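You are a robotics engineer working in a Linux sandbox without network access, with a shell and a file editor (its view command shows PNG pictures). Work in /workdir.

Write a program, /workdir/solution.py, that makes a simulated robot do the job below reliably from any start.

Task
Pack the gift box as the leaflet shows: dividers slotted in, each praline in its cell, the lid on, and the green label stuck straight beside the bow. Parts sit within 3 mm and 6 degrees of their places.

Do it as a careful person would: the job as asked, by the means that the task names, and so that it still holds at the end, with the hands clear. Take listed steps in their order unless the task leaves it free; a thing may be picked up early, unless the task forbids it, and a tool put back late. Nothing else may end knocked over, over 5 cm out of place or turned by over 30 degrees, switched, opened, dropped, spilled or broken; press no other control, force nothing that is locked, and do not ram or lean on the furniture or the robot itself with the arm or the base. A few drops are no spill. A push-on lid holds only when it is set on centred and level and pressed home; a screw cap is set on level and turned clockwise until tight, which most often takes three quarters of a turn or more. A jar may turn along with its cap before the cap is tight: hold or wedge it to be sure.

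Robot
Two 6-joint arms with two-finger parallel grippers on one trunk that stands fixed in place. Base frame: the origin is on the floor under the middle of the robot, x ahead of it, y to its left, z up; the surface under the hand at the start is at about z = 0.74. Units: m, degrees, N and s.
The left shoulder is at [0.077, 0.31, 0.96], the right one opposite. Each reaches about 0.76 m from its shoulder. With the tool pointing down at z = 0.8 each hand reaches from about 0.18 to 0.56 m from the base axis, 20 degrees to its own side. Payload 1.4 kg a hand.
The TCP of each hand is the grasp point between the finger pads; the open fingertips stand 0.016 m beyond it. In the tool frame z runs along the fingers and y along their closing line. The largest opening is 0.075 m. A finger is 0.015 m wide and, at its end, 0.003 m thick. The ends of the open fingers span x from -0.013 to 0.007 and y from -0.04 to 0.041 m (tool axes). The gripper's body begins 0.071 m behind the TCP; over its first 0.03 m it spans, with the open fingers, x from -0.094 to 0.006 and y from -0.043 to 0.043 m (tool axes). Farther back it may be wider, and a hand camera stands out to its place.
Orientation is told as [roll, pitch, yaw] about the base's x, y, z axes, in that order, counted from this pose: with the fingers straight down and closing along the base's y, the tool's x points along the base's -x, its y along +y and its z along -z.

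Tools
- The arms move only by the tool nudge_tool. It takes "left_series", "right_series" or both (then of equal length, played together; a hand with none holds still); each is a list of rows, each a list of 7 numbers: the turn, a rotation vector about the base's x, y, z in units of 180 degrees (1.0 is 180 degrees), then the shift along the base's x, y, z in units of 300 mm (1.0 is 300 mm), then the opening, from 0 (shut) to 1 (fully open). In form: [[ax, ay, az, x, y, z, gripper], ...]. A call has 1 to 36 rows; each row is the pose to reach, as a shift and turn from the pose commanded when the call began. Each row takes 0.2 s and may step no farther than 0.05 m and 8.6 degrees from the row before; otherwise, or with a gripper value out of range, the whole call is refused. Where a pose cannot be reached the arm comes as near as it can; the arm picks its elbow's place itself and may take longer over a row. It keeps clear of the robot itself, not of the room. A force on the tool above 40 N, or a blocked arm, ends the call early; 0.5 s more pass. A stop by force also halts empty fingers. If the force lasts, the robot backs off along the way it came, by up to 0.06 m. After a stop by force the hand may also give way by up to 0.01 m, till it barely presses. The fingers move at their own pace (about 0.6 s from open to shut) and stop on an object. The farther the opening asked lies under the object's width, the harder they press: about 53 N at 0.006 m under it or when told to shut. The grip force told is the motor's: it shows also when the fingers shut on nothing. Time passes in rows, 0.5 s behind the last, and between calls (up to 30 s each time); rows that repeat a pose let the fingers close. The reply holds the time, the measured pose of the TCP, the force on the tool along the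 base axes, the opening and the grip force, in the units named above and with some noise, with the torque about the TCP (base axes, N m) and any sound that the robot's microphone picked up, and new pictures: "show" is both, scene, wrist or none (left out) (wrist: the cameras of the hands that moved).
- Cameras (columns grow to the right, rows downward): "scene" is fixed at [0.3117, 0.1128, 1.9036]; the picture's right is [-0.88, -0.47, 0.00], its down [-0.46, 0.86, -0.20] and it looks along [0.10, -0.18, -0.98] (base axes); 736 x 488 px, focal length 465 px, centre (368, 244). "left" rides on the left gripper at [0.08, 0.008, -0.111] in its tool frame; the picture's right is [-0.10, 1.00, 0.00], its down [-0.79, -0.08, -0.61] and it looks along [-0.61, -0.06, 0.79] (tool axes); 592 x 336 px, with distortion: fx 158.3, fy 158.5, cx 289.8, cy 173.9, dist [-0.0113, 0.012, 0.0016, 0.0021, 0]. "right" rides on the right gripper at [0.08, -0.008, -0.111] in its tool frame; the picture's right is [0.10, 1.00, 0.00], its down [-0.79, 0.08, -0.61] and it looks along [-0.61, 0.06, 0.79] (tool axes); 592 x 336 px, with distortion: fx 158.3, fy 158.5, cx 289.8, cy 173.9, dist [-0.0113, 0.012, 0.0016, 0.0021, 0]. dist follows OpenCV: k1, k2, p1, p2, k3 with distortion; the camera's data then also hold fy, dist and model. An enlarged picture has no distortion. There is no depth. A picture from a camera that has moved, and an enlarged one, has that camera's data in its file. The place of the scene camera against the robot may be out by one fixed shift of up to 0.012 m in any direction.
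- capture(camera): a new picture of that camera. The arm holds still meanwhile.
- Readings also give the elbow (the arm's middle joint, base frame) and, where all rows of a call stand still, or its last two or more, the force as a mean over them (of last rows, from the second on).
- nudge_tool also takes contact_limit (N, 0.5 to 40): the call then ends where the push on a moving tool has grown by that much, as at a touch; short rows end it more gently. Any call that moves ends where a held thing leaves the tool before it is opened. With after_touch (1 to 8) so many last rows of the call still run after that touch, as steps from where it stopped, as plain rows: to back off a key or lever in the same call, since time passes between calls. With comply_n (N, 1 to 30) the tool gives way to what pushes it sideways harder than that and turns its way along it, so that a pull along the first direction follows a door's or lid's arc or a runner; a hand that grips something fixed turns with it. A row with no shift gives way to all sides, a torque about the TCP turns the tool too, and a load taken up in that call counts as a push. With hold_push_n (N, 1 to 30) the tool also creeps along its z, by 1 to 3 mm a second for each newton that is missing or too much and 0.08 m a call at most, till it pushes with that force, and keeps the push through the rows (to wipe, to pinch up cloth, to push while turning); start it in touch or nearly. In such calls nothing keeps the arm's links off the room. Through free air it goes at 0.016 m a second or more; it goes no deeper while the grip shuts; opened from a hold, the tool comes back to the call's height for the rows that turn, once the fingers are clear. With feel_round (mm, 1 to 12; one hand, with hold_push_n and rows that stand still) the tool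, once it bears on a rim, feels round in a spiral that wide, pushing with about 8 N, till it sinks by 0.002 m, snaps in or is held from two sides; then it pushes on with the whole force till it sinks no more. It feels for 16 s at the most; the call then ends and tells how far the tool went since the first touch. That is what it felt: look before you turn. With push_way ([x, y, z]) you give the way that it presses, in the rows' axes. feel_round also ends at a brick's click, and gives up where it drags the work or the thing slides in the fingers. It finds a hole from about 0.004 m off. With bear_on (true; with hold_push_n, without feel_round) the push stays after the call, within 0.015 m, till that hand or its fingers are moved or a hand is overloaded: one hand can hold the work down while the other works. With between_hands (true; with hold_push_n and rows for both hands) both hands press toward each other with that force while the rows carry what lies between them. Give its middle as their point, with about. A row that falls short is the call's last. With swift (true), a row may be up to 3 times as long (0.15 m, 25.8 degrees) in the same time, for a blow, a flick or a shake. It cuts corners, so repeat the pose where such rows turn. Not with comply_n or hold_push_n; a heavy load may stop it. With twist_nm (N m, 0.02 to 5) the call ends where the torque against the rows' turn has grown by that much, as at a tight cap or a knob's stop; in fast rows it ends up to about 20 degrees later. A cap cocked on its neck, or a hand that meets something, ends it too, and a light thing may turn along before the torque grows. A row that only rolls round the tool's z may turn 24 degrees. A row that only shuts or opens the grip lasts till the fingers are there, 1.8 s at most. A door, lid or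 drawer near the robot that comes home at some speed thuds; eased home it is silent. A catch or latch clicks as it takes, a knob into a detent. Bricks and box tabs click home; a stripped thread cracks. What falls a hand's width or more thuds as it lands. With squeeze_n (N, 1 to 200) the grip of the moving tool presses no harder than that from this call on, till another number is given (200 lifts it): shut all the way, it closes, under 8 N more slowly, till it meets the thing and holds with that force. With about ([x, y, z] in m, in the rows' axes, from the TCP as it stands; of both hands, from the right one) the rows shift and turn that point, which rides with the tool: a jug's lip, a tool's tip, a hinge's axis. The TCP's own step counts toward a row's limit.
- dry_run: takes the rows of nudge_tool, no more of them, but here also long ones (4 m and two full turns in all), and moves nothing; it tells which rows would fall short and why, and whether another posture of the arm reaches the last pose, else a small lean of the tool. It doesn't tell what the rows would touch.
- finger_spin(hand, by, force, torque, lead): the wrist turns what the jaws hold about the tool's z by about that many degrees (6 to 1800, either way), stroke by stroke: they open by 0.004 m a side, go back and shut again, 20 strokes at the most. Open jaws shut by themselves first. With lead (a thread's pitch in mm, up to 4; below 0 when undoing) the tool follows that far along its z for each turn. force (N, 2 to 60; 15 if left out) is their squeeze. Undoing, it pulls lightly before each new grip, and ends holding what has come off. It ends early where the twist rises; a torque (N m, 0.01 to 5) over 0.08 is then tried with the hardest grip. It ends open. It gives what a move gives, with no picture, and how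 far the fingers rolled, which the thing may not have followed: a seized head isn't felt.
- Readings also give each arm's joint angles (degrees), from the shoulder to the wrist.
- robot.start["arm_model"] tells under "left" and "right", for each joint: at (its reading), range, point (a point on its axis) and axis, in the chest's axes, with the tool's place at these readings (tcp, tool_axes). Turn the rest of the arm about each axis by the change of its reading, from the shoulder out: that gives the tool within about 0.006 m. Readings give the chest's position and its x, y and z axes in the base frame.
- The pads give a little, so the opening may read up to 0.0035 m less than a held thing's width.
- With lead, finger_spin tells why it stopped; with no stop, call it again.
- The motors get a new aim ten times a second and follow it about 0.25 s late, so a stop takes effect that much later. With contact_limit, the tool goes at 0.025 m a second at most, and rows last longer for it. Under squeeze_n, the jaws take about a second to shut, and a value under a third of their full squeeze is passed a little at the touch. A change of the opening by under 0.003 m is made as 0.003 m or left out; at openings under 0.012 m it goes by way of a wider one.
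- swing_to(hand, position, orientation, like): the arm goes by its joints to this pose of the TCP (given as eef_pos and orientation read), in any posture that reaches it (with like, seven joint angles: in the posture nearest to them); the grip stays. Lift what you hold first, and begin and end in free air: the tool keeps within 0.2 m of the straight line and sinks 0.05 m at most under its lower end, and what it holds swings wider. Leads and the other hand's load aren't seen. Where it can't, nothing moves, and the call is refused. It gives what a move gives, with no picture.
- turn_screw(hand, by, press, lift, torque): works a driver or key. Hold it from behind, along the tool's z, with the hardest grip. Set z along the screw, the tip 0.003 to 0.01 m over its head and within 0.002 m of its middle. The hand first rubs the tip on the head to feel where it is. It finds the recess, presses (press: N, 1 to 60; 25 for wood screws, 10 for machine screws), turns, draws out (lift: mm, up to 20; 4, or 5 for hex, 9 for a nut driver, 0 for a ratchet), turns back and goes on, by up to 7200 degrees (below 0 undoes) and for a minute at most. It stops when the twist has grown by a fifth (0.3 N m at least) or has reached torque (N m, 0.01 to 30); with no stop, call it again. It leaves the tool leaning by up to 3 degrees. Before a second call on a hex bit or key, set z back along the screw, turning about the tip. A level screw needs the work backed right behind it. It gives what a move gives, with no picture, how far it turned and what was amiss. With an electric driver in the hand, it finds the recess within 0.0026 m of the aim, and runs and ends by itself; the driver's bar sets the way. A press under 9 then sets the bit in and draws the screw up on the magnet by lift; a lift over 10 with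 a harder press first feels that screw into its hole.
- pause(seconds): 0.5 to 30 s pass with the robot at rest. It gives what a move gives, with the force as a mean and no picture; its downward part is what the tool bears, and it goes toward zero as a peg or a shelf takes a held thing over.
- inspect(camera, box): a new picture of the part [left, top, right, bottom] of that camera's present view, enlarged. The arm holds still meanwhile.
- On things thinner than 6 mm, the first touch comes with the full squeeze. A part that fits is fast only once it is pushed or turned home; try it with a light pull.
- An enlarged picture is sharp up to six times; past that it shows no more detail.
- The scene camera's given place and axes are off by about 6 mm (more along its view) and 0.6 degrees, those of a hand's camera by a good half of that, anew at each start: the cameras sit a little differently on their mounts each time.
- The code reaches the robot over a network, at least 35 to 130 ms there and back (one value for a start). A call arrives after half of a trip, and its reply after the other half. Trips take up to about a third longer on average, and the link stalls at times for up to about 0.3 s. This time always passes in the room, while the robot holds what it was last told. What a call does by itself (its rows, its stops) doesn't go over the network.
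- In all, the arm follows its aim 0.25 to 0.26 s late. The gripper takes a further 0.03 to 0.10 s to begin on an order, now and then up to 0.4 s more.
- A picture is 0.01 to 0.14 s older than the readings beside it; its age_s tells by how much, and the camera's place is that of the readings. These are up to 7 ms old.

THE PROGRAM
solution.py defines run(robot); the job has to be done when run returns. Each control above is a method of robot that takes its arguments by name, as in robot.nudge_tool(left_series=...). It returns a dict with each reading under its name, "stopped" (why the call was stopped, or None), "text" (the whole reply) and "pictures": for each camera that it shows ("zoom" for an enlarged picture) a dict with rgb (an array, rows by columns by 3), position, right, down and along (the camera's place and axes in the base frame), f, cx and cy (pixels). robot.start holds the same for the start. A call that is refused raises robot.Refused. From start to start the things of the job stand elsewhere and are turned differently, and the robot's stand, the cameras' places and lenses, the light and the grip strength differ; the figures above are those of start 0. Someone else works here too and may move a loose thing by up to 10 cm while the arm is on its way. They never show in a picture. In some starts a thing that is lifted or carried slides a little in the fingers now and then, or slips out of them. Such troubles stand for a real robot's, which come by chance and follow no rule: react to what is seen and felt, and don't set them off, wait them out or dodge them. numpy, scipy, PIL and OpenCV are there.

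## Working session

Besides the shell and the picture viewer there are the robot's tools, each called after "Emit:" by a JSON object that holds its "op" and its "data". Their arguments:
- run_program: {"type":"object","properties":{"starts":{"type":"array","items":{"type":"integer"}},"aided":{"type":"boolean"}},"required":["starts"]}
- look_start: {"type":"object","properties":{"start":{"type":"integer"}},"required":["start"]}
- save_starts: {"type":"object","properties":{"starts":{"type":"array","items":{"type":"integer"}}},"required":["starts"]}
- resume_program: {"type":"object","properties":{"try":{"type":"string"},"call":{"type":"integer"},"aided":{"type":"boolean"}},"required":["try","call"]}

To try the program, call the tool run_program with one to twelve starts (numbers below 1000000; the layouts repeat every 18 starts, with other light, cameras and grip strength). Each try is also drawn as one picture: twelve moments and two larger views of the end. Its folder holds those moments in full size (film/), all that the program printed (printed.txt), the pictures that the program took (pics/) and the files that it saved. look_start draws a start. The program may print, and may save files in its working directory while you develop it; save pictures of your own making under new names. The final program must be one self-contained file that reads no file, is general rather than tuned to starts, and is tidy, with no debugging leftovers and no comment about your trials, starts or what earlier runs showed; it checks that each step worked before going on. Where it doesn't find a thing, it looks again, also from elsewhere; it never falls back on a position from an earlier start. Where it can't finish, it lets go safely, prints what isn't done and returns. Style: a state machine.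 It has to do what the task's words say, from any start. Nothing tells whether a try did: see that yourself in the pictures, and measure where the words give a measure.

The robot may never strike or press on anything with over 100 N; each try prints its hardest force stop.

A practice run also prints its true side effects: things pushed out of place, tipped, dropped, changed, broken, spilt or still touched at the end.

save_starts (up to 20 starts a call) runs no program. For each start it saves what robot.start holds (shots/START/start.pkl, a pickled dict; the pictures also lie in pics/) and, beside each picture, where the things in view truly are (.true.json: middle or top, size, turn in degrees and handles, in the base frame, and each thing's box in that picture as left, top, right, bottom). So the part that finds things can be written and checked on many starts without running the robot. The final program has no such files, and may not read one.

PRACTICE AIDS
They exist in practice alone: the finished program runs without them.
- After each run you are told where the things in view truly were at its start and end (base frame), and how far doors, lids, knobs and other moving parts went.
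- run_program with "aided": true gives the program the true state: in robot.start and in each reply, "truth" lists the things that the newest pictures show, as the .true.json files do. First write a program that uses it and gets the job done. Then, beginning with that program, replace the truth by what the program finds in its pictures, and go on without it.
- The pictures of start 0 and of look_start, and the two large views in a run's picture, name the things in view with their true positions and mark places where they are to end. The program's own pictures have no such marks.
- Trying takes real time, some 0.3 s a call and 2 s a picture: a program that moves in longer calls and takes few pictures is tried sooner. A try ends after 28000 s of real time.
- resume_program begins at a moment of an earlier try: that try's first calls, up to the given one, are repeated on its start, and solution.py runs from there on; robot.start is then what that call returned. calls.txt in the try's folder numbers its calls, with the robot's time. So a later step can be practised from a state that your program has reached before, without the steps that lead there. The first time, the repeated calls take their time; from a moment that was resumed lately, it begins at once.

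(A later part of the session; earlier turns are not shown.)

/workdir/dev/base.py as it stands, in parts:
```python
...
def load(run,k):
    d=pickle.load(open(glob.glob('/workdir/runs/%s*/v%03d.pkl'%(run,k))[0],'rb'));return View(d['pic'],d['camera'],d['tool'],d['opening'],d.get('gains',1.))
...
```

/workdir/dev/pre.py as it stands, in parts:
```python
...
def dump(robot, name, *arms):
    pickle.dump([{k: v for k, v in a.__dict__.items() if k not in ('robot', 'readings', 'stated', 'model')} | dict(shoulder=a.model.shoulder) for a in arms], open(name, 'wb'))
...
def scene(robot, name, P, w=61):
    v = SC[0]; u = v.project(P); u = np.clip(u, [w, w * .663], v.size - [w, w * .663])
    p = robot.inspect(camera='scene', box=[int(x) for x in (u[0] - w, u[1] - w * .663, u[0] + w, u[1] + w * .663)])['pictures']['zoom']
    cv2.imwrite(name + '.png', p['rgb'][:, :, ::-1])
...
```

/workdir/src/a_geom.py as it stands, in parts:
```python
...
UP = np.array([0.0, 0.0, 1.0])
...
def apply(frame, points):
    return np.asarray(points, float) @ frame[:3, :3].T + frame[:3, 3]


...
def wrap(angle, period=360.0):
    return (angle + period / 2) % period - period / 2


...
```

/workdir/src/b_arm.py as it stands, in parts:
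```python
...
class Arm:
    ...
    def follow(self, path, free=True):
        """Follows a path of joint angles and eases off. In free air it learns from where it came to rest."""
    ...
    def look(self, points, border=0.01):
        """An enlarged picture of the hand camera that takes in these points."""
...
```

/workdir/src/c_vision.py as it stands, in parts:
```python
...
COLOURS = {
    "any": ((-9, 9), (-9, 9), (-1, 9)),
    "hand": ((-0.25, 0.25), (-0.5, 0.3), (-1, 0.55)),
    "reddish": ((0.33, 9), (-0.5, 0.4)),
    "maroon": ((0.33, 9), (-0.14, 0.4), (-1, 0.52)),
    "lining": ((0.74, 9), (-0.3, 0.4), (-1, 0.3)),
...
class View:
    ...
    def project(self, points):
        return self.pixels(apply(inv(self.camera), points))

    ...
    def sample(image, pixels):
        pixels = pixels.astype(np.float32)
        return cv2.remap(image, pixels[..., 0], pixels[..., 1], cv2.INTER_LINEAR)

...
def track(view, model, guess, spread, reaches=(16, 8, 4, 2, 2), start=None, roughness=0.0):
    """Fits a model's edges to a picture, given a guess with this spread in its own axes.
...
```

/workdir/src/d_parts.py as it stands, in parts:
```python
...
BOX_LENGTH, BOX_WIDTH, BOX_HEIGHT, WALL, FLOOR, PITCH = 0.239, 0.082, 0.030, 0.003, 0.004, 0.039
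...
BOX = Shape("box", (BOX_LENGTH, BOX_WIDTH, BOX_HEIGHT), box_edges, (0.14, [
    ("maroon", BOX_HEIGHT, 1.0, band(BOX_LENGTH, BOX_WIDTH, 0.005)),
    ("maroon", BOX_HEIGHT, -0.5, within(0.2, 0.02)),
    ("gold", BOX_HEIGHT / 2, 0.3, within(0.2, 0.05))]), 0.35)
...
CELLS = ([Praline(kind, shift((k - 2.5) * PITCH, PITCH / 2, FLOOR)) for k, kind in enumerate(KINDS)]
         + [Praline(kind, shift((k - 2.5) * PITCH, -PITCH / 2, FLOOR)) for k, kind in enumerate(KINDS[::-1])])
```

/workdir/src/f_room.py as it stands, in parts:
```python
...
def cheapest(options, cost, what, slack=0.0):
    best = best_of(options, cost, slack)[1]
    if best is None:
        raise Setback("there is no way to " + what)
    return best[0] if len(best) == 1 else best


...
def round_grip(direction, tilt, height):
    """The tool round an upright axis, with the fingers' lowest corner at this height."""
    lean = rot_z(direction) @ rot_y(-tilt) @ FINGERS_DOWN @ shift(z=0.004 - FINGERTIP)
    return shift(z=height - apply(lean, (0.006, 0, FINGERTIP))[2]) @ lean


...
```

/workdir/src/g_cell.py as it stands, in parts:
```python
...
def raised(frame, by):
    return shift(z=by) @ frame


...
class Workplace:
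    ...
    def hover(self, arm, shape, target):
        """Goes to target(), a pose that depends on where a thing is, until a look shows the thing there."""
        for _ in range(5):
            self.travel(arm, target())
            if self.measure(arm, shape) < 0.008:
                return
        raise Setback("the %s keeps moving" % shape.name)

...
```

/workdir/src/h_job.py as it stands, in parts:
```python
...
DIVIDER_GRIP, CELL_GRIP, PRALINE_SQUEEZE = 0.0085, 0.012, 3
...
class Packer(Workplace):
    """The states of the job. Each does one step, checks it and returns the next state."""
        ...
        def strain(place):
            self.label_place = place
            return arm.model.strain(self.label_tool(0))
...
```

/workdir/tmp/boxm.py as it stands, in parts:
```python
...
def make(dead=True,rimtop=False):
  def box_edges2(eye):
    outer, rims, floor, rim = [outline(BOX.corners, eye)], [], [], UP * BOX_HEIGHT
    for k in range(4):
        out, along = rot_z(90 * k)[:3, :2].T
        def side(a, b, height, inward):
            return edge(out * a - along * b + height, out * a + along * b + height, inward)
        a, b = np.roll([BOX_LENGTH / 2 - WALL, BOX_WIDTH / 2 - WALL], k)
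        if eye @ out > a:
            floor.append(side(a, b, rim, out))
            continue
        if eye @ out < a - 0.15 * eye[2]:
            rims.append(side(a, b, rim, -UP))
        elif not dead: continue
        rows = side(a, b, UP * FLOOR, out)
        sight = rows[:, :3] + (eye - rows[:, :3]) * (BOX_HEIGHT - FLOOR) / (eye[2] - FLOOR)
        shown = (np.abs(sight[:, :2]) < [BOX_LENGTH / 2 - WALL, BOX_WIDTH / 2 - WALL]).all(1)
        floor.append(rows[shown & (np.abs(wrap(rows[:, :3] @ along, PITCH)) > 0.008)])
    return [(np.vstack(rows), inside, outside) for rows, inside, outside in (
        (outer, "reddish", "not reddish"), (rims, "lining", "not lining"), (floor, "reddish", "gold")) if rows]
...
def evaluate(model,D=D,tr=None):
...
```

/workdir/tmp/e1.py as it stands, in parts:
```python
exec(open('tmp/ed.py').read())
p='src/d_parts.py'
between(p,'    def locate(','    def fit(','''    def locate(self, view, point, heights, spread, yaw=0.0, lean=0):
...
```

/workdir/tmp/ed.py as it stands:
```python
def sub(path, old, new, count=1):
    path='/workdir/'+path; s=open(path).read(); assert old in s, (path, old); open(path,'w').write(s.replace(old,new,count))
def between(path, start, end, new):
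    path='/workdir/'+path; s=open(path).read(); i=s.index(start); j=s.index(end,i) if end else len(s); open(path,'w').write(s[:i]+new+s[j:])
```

View /workdir/tmp/a.png

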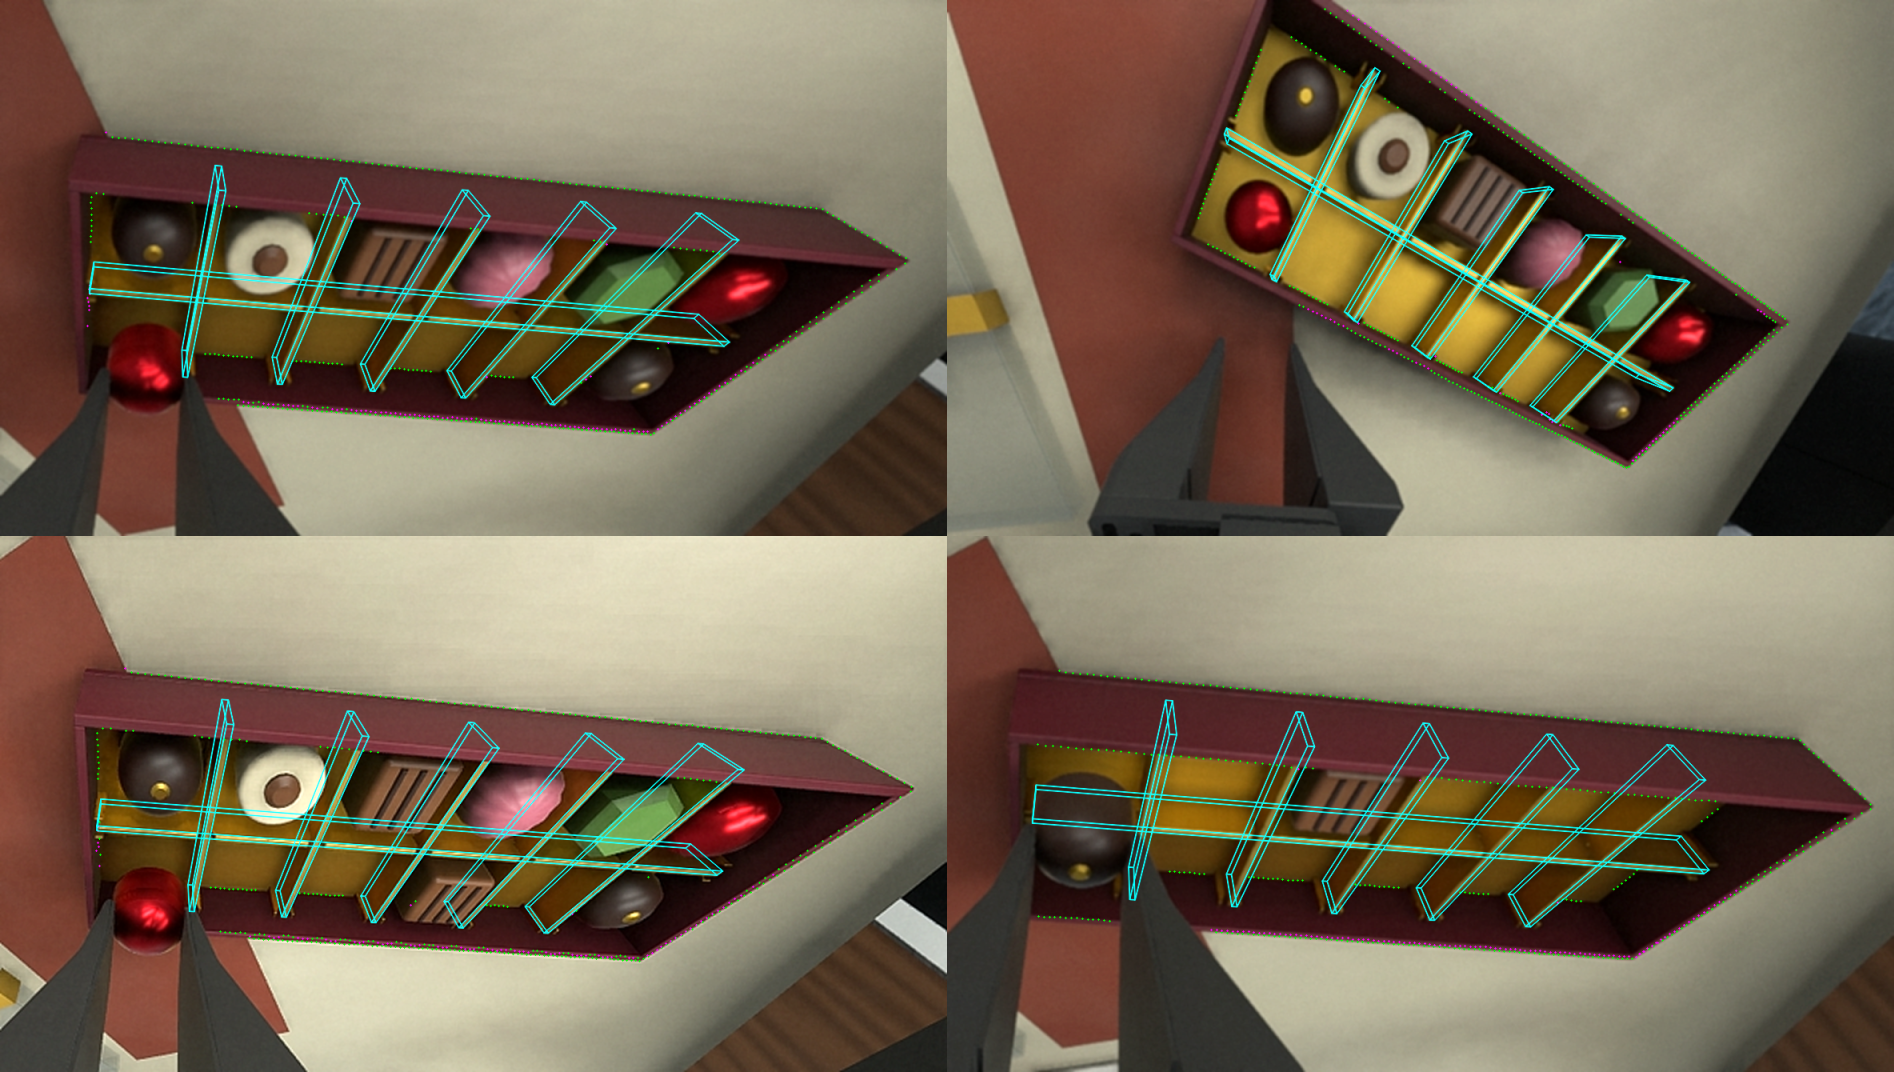

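```bash
cd /workdir; python3 - <<'EOF'
import cv2,numpy as np,glob
ims=[]
for s in (3,6,1,0,5,15):
    f=glob.glob('shots/%d/pics/*scene.png'%s)[0]; im=cv2.imread(f); ims.append(cv2.resize(im[60:420,130:610],None,fx=1.25,fy=1.25,interpolation=cv2.INTER_CUBIC))
cv2.imwrite('tmp/a.png',np.vstack([np.hstack(ims[:3]),np.hstack(ims[3:])]))
EOF
```

```text
(no output)
```

View /workdir/tmp/a.png

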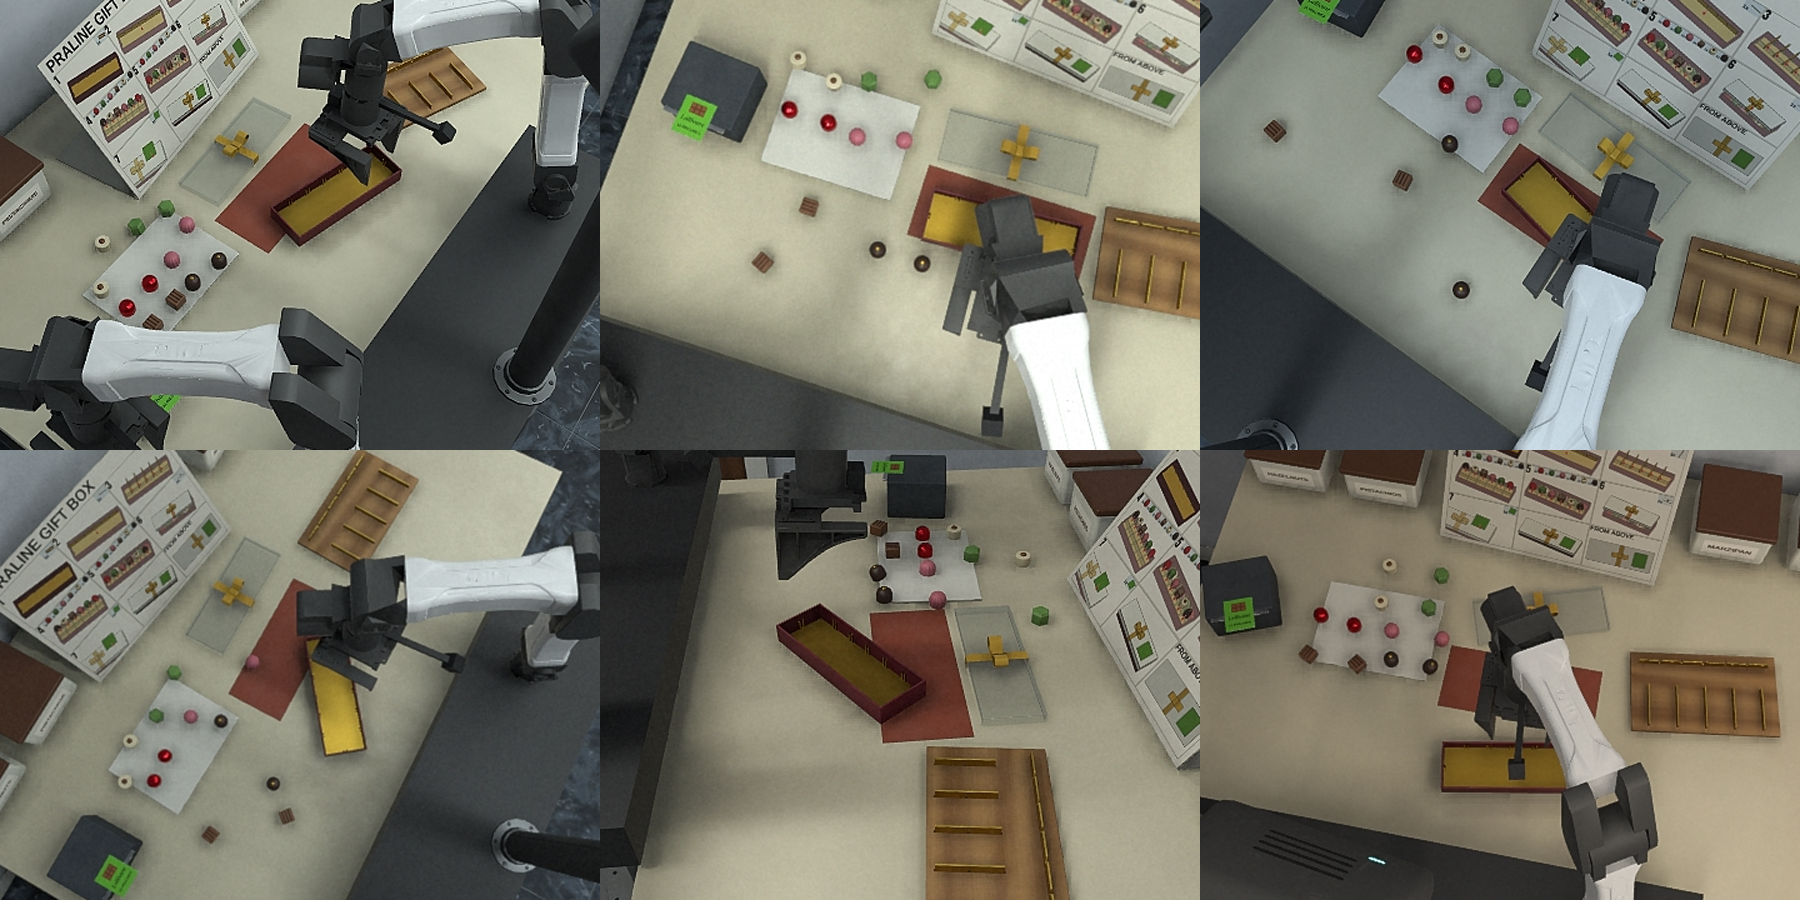

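```bash
cd /workdir; cat > tmp/t3.py <<'EOF'
__name__='x'
exec(open('/workdir/tmp/boxm.py').read())
for o in [o for o in D if o['cell']==0]:
    v=load(o['run'],o['kc']-1); B=track(v,make(),o['B2'],[.005]*3+[1.5]*3,(16,8,4,2,2)).pose
    ys=np.linspace(-.03,.03,20); row=[]
    for x,z in ((-.118,.03),(-.123,.03),(-.128,.03),(-.15,.03)):
        p=v.project(apply(B,[(x,y,z) for y in ys]))[None]
        row.append(np.array([np.median(v.sample(im,p)) for im in (v.u,v.v,v.light)]))
    p=v.project(apply(B,[(x,.0395,.03) for x in np.linspace(0,.1,20)]))[None]
    row.append(np.array([np.median(v.sample(im,p)) for im in (v.u,v.v,v.light)]))
    print(o['run'][4:],*row)
EOF
python3 tmp/t3.py
```

```text
start64 [0.59 0.07 0.36] [ 0.52 -0.17  0.29] [ 0.52 -0.18  0.37] [ 0.59 -0.22  0.45] [0.38 0.02 0.52]
start66 [0.62 0.08 0.37] [ 0.54 -0.18  0.26] [ 0.54 -0.18  0.32] [ 0.6  -0.22  0.4 ] [0.43 0.04 0.48]
start68 [0.62 0.07 0.32] [ 0.04 -0.15  0.38] [ 0.02 -0.14  0.5 ] [ 0.02 -0.14  0.65] [0.54 0.04 0.4 ]
start70 [0.61 0.08 0.35] [ 0.54 -0.16  0.28] [ 0.52 -0.16  0.34] [ 0.29 -0.16  0.58] [0.52 0.05 0.43]
start74 [0.53 0.04 0.35] [ 0.03 -0.14  0.42] [ 0.09 -0.15  0.46] [ 0.55 -0.19  0.41] [0.46 0.02 0.45]
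start102 [0.61 0.08 0.36] [ 0.56 -0.18  0.26] [ 0.56 -0.18  0.32] [ 0.6  -0.22  0.4 ] [0.43 0.03 0.48]
start105 [0.57 0.05 0.39] [ 0.5  -0.17  0.28] [ 0.5  -0.18  0.35] [ 0.45 -0.2   0.48] [0.43 0.01 0.5 ]
start106 [0.63 0.08 0.26] [ 0.54 -0.17  0.2 ] [ 0.52 -0.16  0.24] [ 0.45 -0.18  0.31] [0.72 0.1  0.31]
start107 [0.62 0.08 0.35] [ 0.54 -0.17  0.25] [ 0.54 -0.19  0.33] [ 0.58 -0.21  0.43] [0.48 0.04 0.47]
start90 [0.62 0.06 0.34] [ 0.54 -0.22  0.26] [ 0.53 -0.2   0.32] [ 0.59 -0.23  0.42] [0.48 0.01 0.45]
start91 [0.64 0.09 0.37] [ 0.54 -0.18  0.27] [ 0.54 -0.18  0.33] [ 0.59 -0.22  0.44] [0.44 0.03 0.54]
start93 [0.63 0.08 0.34] [ 0.54 -0.17  0.27] [ 0.53 -0.18  0.33] [ 0.58 -0.21  0.42] [0.46 0.03 0.45]
start95 [0.61 0.08 0.34] [ 0.52 -0.16  0.29] [ 0.53 -0.17  0.34] [ 0.54 -0.18  0.44] [0.53 0.05 0.43]
start96 [0.6  0.08 0.33] [ 0.54 -0.18  0.26] [ 0.53 -0.18  0.32] [ 0.58 -0.21  0.4 ] [0.5  0.04 0.45]
start97 [0.54 0.04 0.35] [ 0.02 -0.15  0.46] [ 0.02 -0.15  0.59] [ 0.02 -0.16  0.8 ] [0.48 0.03 0.44]
start98 [0.61 0.08 0.36] [ 0.54 -0.19  0.28] [ 0.52 -0.18  0.36] [ 0.04 -0.15  0.77] [0.48 0.04 0.45]
start99 [0.61 0.07 0.37] [ 0.51 -0.16  0.29] [ 0.51 -0.16  0.35] [ 0.57 -0.2   0.44] [0.45 0.02 0.48]
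```

```bash
cd /workdir; cat > tmp/t4.py <<'EOF'
__name__='x'
exec(open('/workdir/tmp/boxm.py').read())
def variant(i,o):
    m=make()
    def f(eye):
        r=m(eye); r[0]=(r[0][0],i,o); return r
    return f
COLOURS['wine']=((.3,9),(-.09,.4))
COLOURS['wine2']=((.3,9),(-.12,.4))
S=[o for o in D if o['cell'] in (0,6,5,11)]
for i,o in eval(sys.argv[1]):
    print(i,o); R=evaluate(variant(i,o),S); pickle.dump(R,open('/workdir/tmp/R_%s_%s.pkl'%(i,o.replace(' ','')),'wb'))
EOF
(python3 tmp/t4.py "[('reddish','not reddish'),('wine','not wine')]" > tmp/o1.txt &  python3 tmp/t4.py "[('reddish','not wine'),('wine2','not wine')]" > tmp/o2.txt; wait); cat tmp/o1.txt tmp/o2.txt
```

```text
reddish not reddish
0 [ 0.53 -0.87] [1.32 1.  ] [2.89 3.15] | 6 [ 0.62 -1.1 ] [1.35 1.33] [3.66 3.85] | 5 [-0.41 -0.91] [1.1  0.92] [2.43 2.4 ] | 11 [-0.39 -0.68] [1.08 1.09] [2.   2.61] | 
all [ 0.09 -0.89] [1.31 1.09] [2.54 2.22] moved [0.3  0.03 0.94 0.15] share [0.61 0.65]
wine not wine
0 [-0.54 -1.07] [0.97 0.91] [3.49 3.37] | 6 [ 0.5  -1.22] [1.27 1.38] [3.02 4.09] | 5 [-0.43 -0.88] [1.1 0.9] [2.45 2.35] | 11 [-0.41 -0.68] [1.08 1.09] [2.02 2.57] | 
all [-0.25 -0.97] [1.17 1.09] [2.21 2.3 ] moved [0.67 0.13 0.91 0.15] share [0.68 0.76]
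reddish not wine
0 [-0.54 -1.07] [0.97 0.91] [3.49 3.38] | 6 [ 0.5  -1.23] [1.26 1.38] [3.01 4.09] | 5 [-0.43 -0.88] [1.11 0.9 ] [2.45 2.35] | 11 [-0.41 -0.68] [1.08 1.09] [2.02 2.57] | 
all [-0.25 -0.96] [1.17 1.09] [2.21 2.3 ] moved [0.67 0.13 0.91 0.14] share [0.69 0.76]
wine2 not wine
0 [-0.54 -1.07] [0.97 0.91] [3.48 3.38] | 6 [ 0.5  -1.22] [1.26 1.38] [3.01 4.08] | 5 [-0.43 -0.88] [1.11 0.9 ] [2.45 2.35] | 11 [-0.41 -0.68] [1.08 1.09] [2.02 2.57] | 
all [-0.25 -0.97] [1.17 1.09] [2.21 2.3 ] moved [0.67 0.13 0.91 0.15] share [0.69 0.76]
```

```bash
cd /workdir; cat > tmp/t5.py <<'EOF'
import pickle,numpy as np,re
np.set_printoptions(precision=2,suppress=True,linewidth=200)
D=[o for o in pickle.load(open('/workdir/tmp/placedata.pkl','rb')) if o['share']>=.4]
R0,R1=pickle.load(open('/workdir/tmp/R.pkl','rb'))
H=np.array([[float(o['hand'].split()[3])]+eval(o['hand'][o['hand'].index(' [')+1:]) for o in D]); rel=np.array([o['rel'] for o in D])
kind=np.where(R1[:,0]<6,R1[:,0],11-R1[:,0])
for k in range(6):
    m=(kind==k)&(H[:,0]>.35); y=R1[m,2]; c=H[m,2]
    print(k,m.sum(),'share',H[m,0].mean().round(2),'c',c.mean().round(2),c.std().round(2),'res',y.mean().round(2),y.std().round(2),'slope',np.polyfit(c,y,1),'slope z',np.polyfit(rel[m,2],y,1),'slope rel',np.polyfit(rel[m,1],y,1), 'x: slope rel',np.polyfit(rel[m,0],R1[m,1],1))
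print(np.polyfit(rel[:,0],R1[:,1],1),np.polyfit(rel[:,1],R1[:,2],1),rel.std(0))
runs=sorted(set(o['run'] for o in D)); km=np.array([R1[kind==k,2].mean() for k in kind])
for r in runs:
    m=np.array([o['run']==r for o in D]); print(r,m.sum(),R1[m,1].mean().round(2),R1[m,1].std().round(2),(R1[m,2]-km[m]).mean().round(2),(R1[m,2]-km[m]).std().round(2))
EOF
python3 tmp/t5.py
```

```text
0 30 share 0.84 c -0.59 0.6 res -0.78 1.04 slope [-0.54 -1.1 ] slope z [ 0.13 -1.3 ] slope rel [-1.44  0.18] x: slope rel [-1.12  0.58]
1 27 share 0.93 c 0.18 0.37 res -1.01 1.02 slope [-0.03 -1.  ] slope z [ 0.13 -1.51] slope rel [-1.56  0.27] x: slope rel [-1.39  0.06]
2 30 share 0.82 c -0.25 0.7 res -0.09 1.05 slope [ 0.2  -0.04] slope z [-0.09  0.25] slope rel [-0.83  0.23] x: slope rel [-1.58 -0.  ]
3 29 share 0.99 c -0.46 0.56 res -1.13 1.13 slope [-1.   -1.59] slope z [-0.25 -0.19] slope rel [-1.63  0.29] x: slope rel [-1.28  0.02]
4 27 share 0.84 c -0.98 0.64 res 0.58 1.22 slope [-0.74 -0.14] slope z [0.07 0.32] slope rel [-1.47  1.24] x: slope rel [-0.82  0.11]
5 28 share 0.81 c -0.67 0.89 res -0.91 1.04 slope [-0.39 -1.17] slope z [ 0.81 -4.12] slope rel [-1.   -0.08] x: slope rel [-1.9   0.06]
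[-1.27  0.17] [-1.4   0.37] [0.62 0.62 0.77 0.17 0.15 0.12]
033_start64 12 0.09 1.11 -0.5 0.97
033_start66 4 0.26 1.19 0.14 1.06
033_start68 12 -0.06 0.76 0.12 0.93
033_start70 4 -0.08 1.02 0.46 0.72
033_start74 12 -0.56 0.93 0.04 1.05
035_start102 12 -0.26 0.99 0.17 0.92
035_start105 11 0.03 0.93 0.17 1.09
035_start106 12 0.15 1.04 0.23 1.03
035_start107 12 -0.1 0.92 0.0 0.97
035_start90 11 -0.06 1.21 0.09 0.92
035_start91 12 -0.36 1.19 0.06 1.18
035_start93 8 1.29 1.28 -0.31 1.15
035_start95 2 0.0 0.43 0.13 0.77
035_start96 12 -0.02 1.19 0.19 1.82
035_start97 12 0.16 1.05 -0.21 1.25
035_start98 12 0.14 0.85 -0.16 0.71
035_start99 12 -0.5 1.27 -0.2 0.86
```

```bash
cd /workdir; cat dev/exp_div.py; cat build.sh; cat src/e_calib.py
```

```text
_choose = Packer.choose
def choose(self):
    if len(self.slotted) == len(DIVIDERS):
        self.park(self.right); SCENE(self, self.known[BOX][:3, 3], .25); return None
    return _choose(self)
Packer.choose = choose
#!/bin/bash
# build.sh [exp.py ...] = dev build ; build.sh final = clean build
cd /workdir
if [ "$1" = final ]; then cat src/*.py | grep -v '#DEV$' | grep -v '^#MASKS' > solution.py; else cat src/*.py dev/trace.py $@ > solution.py; fi
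python3 -m py_compile solution.py && rm -rf __pycache__


# ---------------------------------------------------------------------------- calibration

TABLE_HUE = (0.02, -0.15)
FINGERTIPS = np.array([(0.006, y, z) for y in (-0.045, 0.045) for z in (0.016, -0.012)])


def calibrate_mount(arm):
    """Finds the camera's true place on the hand from the look of the open fingertips, if it can."""
    view = arm.look(apply(arm.pose, FINGERTIPS))
    tool, view.tool = view.tool, None
    fit = track(view, finger_edges, tool, [0.01] * 3 + [0.3] * 3, (80, 50, 30, 16, 8, 4, 2))
    LOG("mount %.2f" % fit.share, V(inv(tool) @ fit.pose))  #DEV
    if fit.share > 0.7:
        arm.mount = inv(fit.pose) @ view.camera
    return fit.share > 0.7


def balance_colours(arm):
    """Scales the camera's colours so that the table, which fills most of this view, looks as usual."""
    arm.gains = np.ones(3)
    view = arm.look([(x, y, TABLE) for x in (0.25, 0.42) for y in (-0.15, 0.15)], 0)
    bright = view.light > np.percentile(view.light, 40)
    gains = np.exp([TABLE_HUE[0] - np.median(view.u[bright]), 0, TABLE_HUE[1] - np.median(view.v[bright])])
    arm.gains = gains / gains.mean()


def calibrate_joints(arm, sightings, box, box_spread):
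    """Finds the arm's errors with which all sightings agree on one box that stands on the table.

    The errors are joint offsets and a displacement, which together leave the TCP nearly right in
    the middle of the work area. A sighting is (joint readings, box in the tool's frame, covariance).
    Returns the box's pose and how far the sightings, but for the worst, are off it.
    """
    scale = np.r_[0.7, 1, 1, 2.5, 2, 2.5, [0.004] * 3, box_spread]
    whiteners = [inv(np.linalg.cholesky(4 * covariance + np.diag([0.001] * 3 + [0.25] * 3) ** 2))
                 for _, _, covariance in sightings]
    middle = arm.stated.inverse(arm.facing((0.42, 0.1 * arm.stated.side, 0.86), 10))

    def unpack(x):
        moved = arm.stated.forward(middle + x[:6]) - arm.stated.forward(middle)
        return Kinematics(arm.stated.side, x[6:9] - moved[:3, 3]), box @ pose((x[9], x[10], 0), UP * x[11])

    def errors(x):
        model, placed = unpack(x)
        return np.array([as_vector(inv(model.forward(q + x[:6]) @ seen) @ placed) for q, seen, _ in sightings])

    def misses(y):
        scaled = [white @ error for white, error in zip(whiteners, errors(y * scale))]
        return np.concatenate([y] + [miss / (1 + miss @ miss / 12) ** 0.25 for miss in scaled])
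    x = least_squares(misses, np.zeros(12), max_nfev=30).x * scale
    (arm.model, placed), arm.offsets = unpack(x), x[:6]
    return placed, float(np.sort(norm(errors(x)[:, :3], axis=1))[-2])
```

```bash
cd /workdir; python3 - <<'EOF'
exec(open('tmp/ed.py').read())
sub('src/d_parts.py','''            floor.append(side(a, b, rim, out))
        elif eye @ out < a - 0.15 * eye[2]:
            rims.append(side(a, b, rim, -UP))
            rows = side(a, b, UP * FLOOR, UP)
            sight = rows[:, :3] + (eye - rows[:, :3]) * (BOX_HEIGHT - FLOOR) / (eye[2] - FLOOR)
            shown = (np.abs(sight[:, :2]) < [BOX_LENGTH / 2 - WALL, BOX_WIDTH / 2 - WALL]).all(1)
            floor.append(rows[shown & (np.abs(wrap(rows[:, :3] @ along, PITCH)) > 0.008)])
    return [(np.vstack(rows), inside, outside) for rows, inside, outside in (
        (outer, "reddish", "not reddish"), (rims,''','''            floor.append(side(a, b, rim, out))
            continue
        if eye @ out < a - 0.15 * eye[2]:
            rims.append(side(a, b, rim, -UP))
        rows = side(a, b, UP * FLOOR, out)
        sight = rows[:, :3] + (eye - rows[:, :3]) * (BOX_HEIGHT - FLOOR) / (eye[2] - FLOOR)
        shown = (np.abs(sight[:, :2]) < [BOX_LENGTH / 2 - WALL, BOX_WIDTH / 2 - WALL]).all(1)
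        floor.append(rows[shown & (np.abs(wrap(rows[:, :3] @ along, PITCH)) > 0.008)])
    return [(np.vstack(rows), inside, outside) for rows, inside, outside in (
        (outer, "maroon", "not maroon"), (rims,''')
sub('src/c_vision.py','"maroon": ((0.33, 9), (-0.14, 0.4), (-1, 0.52)),','"maroon": ((0.3, 9), (-0.11, 0.4), (-1, 0.65)),')
EOF
cat > dev/exp_play.py <<'EOF'
def take_divider(self):
    arm = self.right; out = []
    grip = cheapest([(0, round_grip(d, 15, CELL_GRIP)) for d in (-90, 90)], lambda g: arm.model.strain(self.known[BOX] @ CELLS[2].pose @ g), "x")
    arm.grip = 0.3
    self.hover(arm, BOX, lambda: raised(self.known[BOX] @ CELLS[2].pose @ grip, 0.045))
    q0 = arm.joints
    for j in range(6):
        for d in (2, 1, 0.5, 0, -2, -1, -0.5, 0):
            q = arm.joints; q[j] = q0[j] + d * (0.6, 0.6, 0.6, 1, 1, 1.5)[j]
            arm.follow([q])
            view = arm.look(apply(self.known[BOX], BOX.corners))
            fit = track(view, box_edges, self.known[BOX], [0.005] * 3 + [1.5] * 3, (16, 8, 4, 2, 2))
            out.append(dict(j=j, d=d, q=arm.joints, seen=inv(view.tool) @ fit.pose, share=fit.share, cov=fit.covariance, disp=arm.model.shoulder - arm.stated.shoulder))
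    pickle.dump(out, open('play.pkl', 'wb'))
    return None
Packer.take_divider = take_divider
def calibrate_left(self):
    self.left.calibrated = True; return self.choose
Packer.calibrate_left = calibrate_left
EOF
./build.sh dev/exp_play.py
```

```text
(no output)
```

Emit:
{"op": "run_program", "data": {"starts": [93,96,91]}}

```text
start 93: the program ran to its end; ended at 204 s after 140 calls; force stops 0; side effects: none; picture: runs/036_start93/film.png
truly, at the start (base frame, m): praline box middle [0.392, -0.178, 0.756], turned -106.0 degrees; long divider middle [0.469, -0.505, 0.752], turned -114.0 degrees; short divider middle [0.433, -0.38, 0.752], turned -24.0 degrees; short divider middle [0.413, -0.425, 0.752], turned -24.0 degrees; short divider middle [0.393, -0.471, 0.752], turned -24.0 degrees; short divider middle [0.373, -0.517, 0.752], turned -24.0 degrees; short divider middle [0.352, -0.563, 0.752], turned -24.0 degrees; dark dome praline middle [0.488, 0.115, 0.756], turned 54.0 degrees; dark dome praline middle [0.478, 0.056, 0.756], turned -87.0 degrees; white nut praline middle [0.602, 0.215, 0.754], turned -90.0 degrees; white nut praline middle [0.665, 0.145, 0.749], turned -52.0 degrees; square milk praline middle [0.488, 0.216, 0.755], turned -90.0 degrees; square milk praline middle [0.488, 0.159, 0.755], turned -90.0 degrees; pink fluted praline middle [0.545, 0.102, 0.756], turned -90.0 degrees; pink fluted praline middle [0.57, 0.031, 0.756], turned -173.0 degrees; green pistachio praline middle [0.64, 0.085, 0.753], turned 68.0 degrees
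truly, at the end (base frame, m): praline box middle [0.357, -0.159, 0.756], turned 150.0 degrees; long divider middle [0.469, -0.505, 0.752], turned -114.0 degrees; short divider middle [0.433, -0.38, 0.752], turned -24.0 degrees; short divider middle [0.413, -0.425, 0.752], turned -24.0 degrees; short divider middle [0.393, -0.471, 0.752], turned -24.0 degrees; short divider middle [0.373, -0.517, 0.752], turned -24.0 degrees; short divider middle [0.352, -0.563, 0.752], turned -24.0 degrees; dark dome praline middle [0.488, 0.115, 0.756], turned 54.0 degrees; dark dome praline middle [0.478, 0.056, 0.756], turned -87.0 degrees; white nut praline middle [0.602, 0.215, 0.754], turned -90.0 degrees; white nut praline middle [0.665, 0.145, 0.749], turned -52.0 degrees; square milk praline middle [0.488, 0.216, 0.755], turned -90.0 degrees; square milk praline middle [0.488, 0.159, 0.755], turned -90.0 degrees; pink fluted praline middle [0.545, 0.102, 0.756], turned -90.0 degrees; pink fluted praline middle [0.57, 0.031, 0.756], turned -173.0 degrees; green pistachio praline middle [0.64, 0.085, 0.753], turned 68.0 degrees
Not done: slot in a divider, slot in a divider, slot in a divider, slot in a divider, slot in a divider, slot in a divider, pack a dark dome praline, pack a white nut praline, pack a square milk praline, pack a pink fluted praline, pack a green pistachio praline, pack a red dome praline, pack a red dome praline, pack a green pistachio praline, pack a pink fluted praline, pack a square milk praline, pack a white nut praline, pack a dark dome praline, put the lid on, stick the label on

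start 96: the program ran to its end; ended at 199 s after 138 calls; force stops 0; side effects: none; picture: runs/036_start96/film.png
truly, at the start (base frame, m): praline box middle [0.467, -0.151, 0.756], turned -87.0 degrees; long divider middle [0.557, -0.431, 0.752], turned -83.0 degrees; short divider middle [0.462, -0.342, 0.752], turned 7.0 degrees; short divider middle [0.468, -0.391, 0.752], turned 7.0 degrees; short divider middle [0.474, -0.441, 0.752], turned 7.0 degrees; short divider middle [0.481, -0.491, 0.752], turned 7.0 degrees; short divider middle [0.487, -0.54, 0.752], turned 7.0 degrees; dark dome praline middle [0.385, 0.026, 0.751], turned 27.0 degrees; dark dome praline middle [0.385, -0.047, 0.751], turned -76.0 degrees; white nut praline middle [0.641, 0.244, 0.752], turned -64.0 degrees; white nut praline middle [0.622, 0.176, 0.754], turned 150.0 degrees; square milk praline middle [0.311, 0.191, 0.75], turned -114.0 degrees; square milk praline middle [0.416, 0.15, 0.75], turned 179.0 degrees; pink fluted praline middle [0.548, 0.113, 0.756], turned -90.0 degrees; pink fluted praline middle [0.565, 0.039, 0.756], turned -68.0 degrees; green pistachio praline middle [0.641, 0.123, 0.753], turned 49.0 degrees
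truly, at the end (base frame, m): praline box middle [0.359, -0.165, 0.756], turned 150.0 degrees; long divider middle [0.557, -0.431, 0.752], turned -83.0 degrees; short divider middle [0.462, -0.342, 0.752], turned 7.0 degrees; short divider middle [0.468, -0.391, 0.752], turned 7.0 degrees; short divider middle [0.474, -0.441, 0.752], turned 7.0 degrees; short divider middle [0.481, -0.491, 0.752], turned 7.0 degrees; short divider middle [0.487, -0.54, 0.752], turned 7.0 degrees; dark dome praline middle [0.385, 0.026, 0.751], turned 27.0 degrees; dark dome praline middle [0.385, -0.047, 0.751], turned -76.0 degrees; white nut praline middle [0.641, 0.244, 0.752], turned -64.0 degrees; white nut praline middle [0.622, 0.176, 0.754], turned 150.0 degrees; square milk praline middle [0.311, 0.191, 0.75], turned -114.0 degrees; square milk praline middle [0.416, 0.15, 0.75], turned 179.0 degrees; pink fluted praline middle [0.548, 0.113, 0.756], turned -90.0 degrees; pink fluted praline middle [0.565, 0.039, 0.756], turned -68.0 degrees; green pistachio praline middle [0.641, 0.123, 0.753], turned 49.0 degrees
Not done: slot in a divider, slot in a divider, slot in a divider, slot in a divider, slot in a divider, slot in a divider, pack a dark dome praline, pack a white nut praline, pack a square milk praline, pack a pink fluted praline, pack a green pistachio praline, pack a red dome praline, pack a red dome praline, pack a green pistachio praline, pack a pink fluted praline, pack a square milk praline, pack a white nut praline, pack a dark dome praline, put the lid on, stick the label on

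start 91: the program ran to its end; ended at 205 s after 139 calls; force stops 0; side effects: none; picture: runs/036_start91/film.png
truly, at the start (base frame, m): praline box middle [0.471, -0.16, 0.756], turned -101.0 degrees; long divider middle [0.596, -0.452, 0.752], turned -70.0 degrees; short divider middle [0.484, -0.386, 0.752], turned 20.0 degrees; short divider middle [0.501, -0.433, 0.752], turned 20.0 degrees; short divider middle [0.517, -0.48, 0.752], turned 20.0 degrees; short divider middle [0.534, -0.527, 0.752], turned 20.0 degrees; short divider middle [0.551, -0.574, 0.752], turned 20.0 degrees; dark dome praline middle [0.472, 0.08, 0.756], turned -135.0 degrees; dark dome praline middle [0.29, -0.074, 0.751], turned 72.0 degrees; white nut praline middle [0.61, 0.2, 0.754], turned -92.0 degrees; white nut praline middle [0.613, 0.155, 0.754], turned 115.0 degrees; square milk praline middle [0.326, 0.325, 0.75], turned -8.0 degrees; square milk praline middle [0.379, 0.106, 0.75], turned -80.0 degrees; pink fluted praline middle [0.549, 0.088, 0.756], turned -92.0 degrees; pink fluted praline middle [0.554, 0.017, 0.756], turned -124.0 degrees; green pistachio praline middle [0.606, 0.086, 0.755], turned -92.0 degrees
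truly, at the end (base frame, m): praline box middle [0.337, -0.203, 0.756], turned 160.0 degrees; long divider middle [0.596, -0.452, 0.752], turned -70.0 degrees; short divider middle [0.484, -0.386, 0.752], turned 20.0 degrees; short divider middle [0.501, -0.433, 0.752], turned 20.0 degrees; short divider middle [0.517, -0.48, 0.752], turned 20.0 degrees; short divider middle [0.534, -0.527, 0.752], turned 20.0 degrees; short divider middle [0.551, -0.574, 0.752], turned 20.0 degrees; dark dome praline middle [0.472, 0.08, 0.756], turned -135.0 degrees; dark dome praline middle [0.29, -0.074, 0.751], turned 72.0 degrees; white nut praline middle [0.61, 0.2, 0.754], turned -92.0 degrees; white nut praline middle [0.613, 0.155, 0.754], turned 115.0 degrees; square milk praline middle [0.326, 0.325, 0.75], turned -8.0 degrees; square milk praline middle [0.379, 0.106, 0.75], turned -80.0 degrees; pink fluted praline middle [0.549, 0.088, 0.756], turned -92.0 degrees; pink fluted praline middle [0.554, 0.017, 0.756], turned -124.0 degrees; green pistachio praline middle [0.606, 0.086, 0.755], turned -92.0 degrees
Not done: slot in a divider, slot in a divider, slot in a divider, slot in a divider, slot in a divider, slot in a divider, pack a dark dome praline, pack a white nut praline, pack a square milk praline, pack a pink fluted praline, pack a green pistachio praline, pack a red dome praline, pack a red dome praline, pack a green pistachio praline, pack a pink fluted praline, pack a square milk praline, pack a white nut praline, pack a dark dome praline, put the lid on, stick the label on
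```

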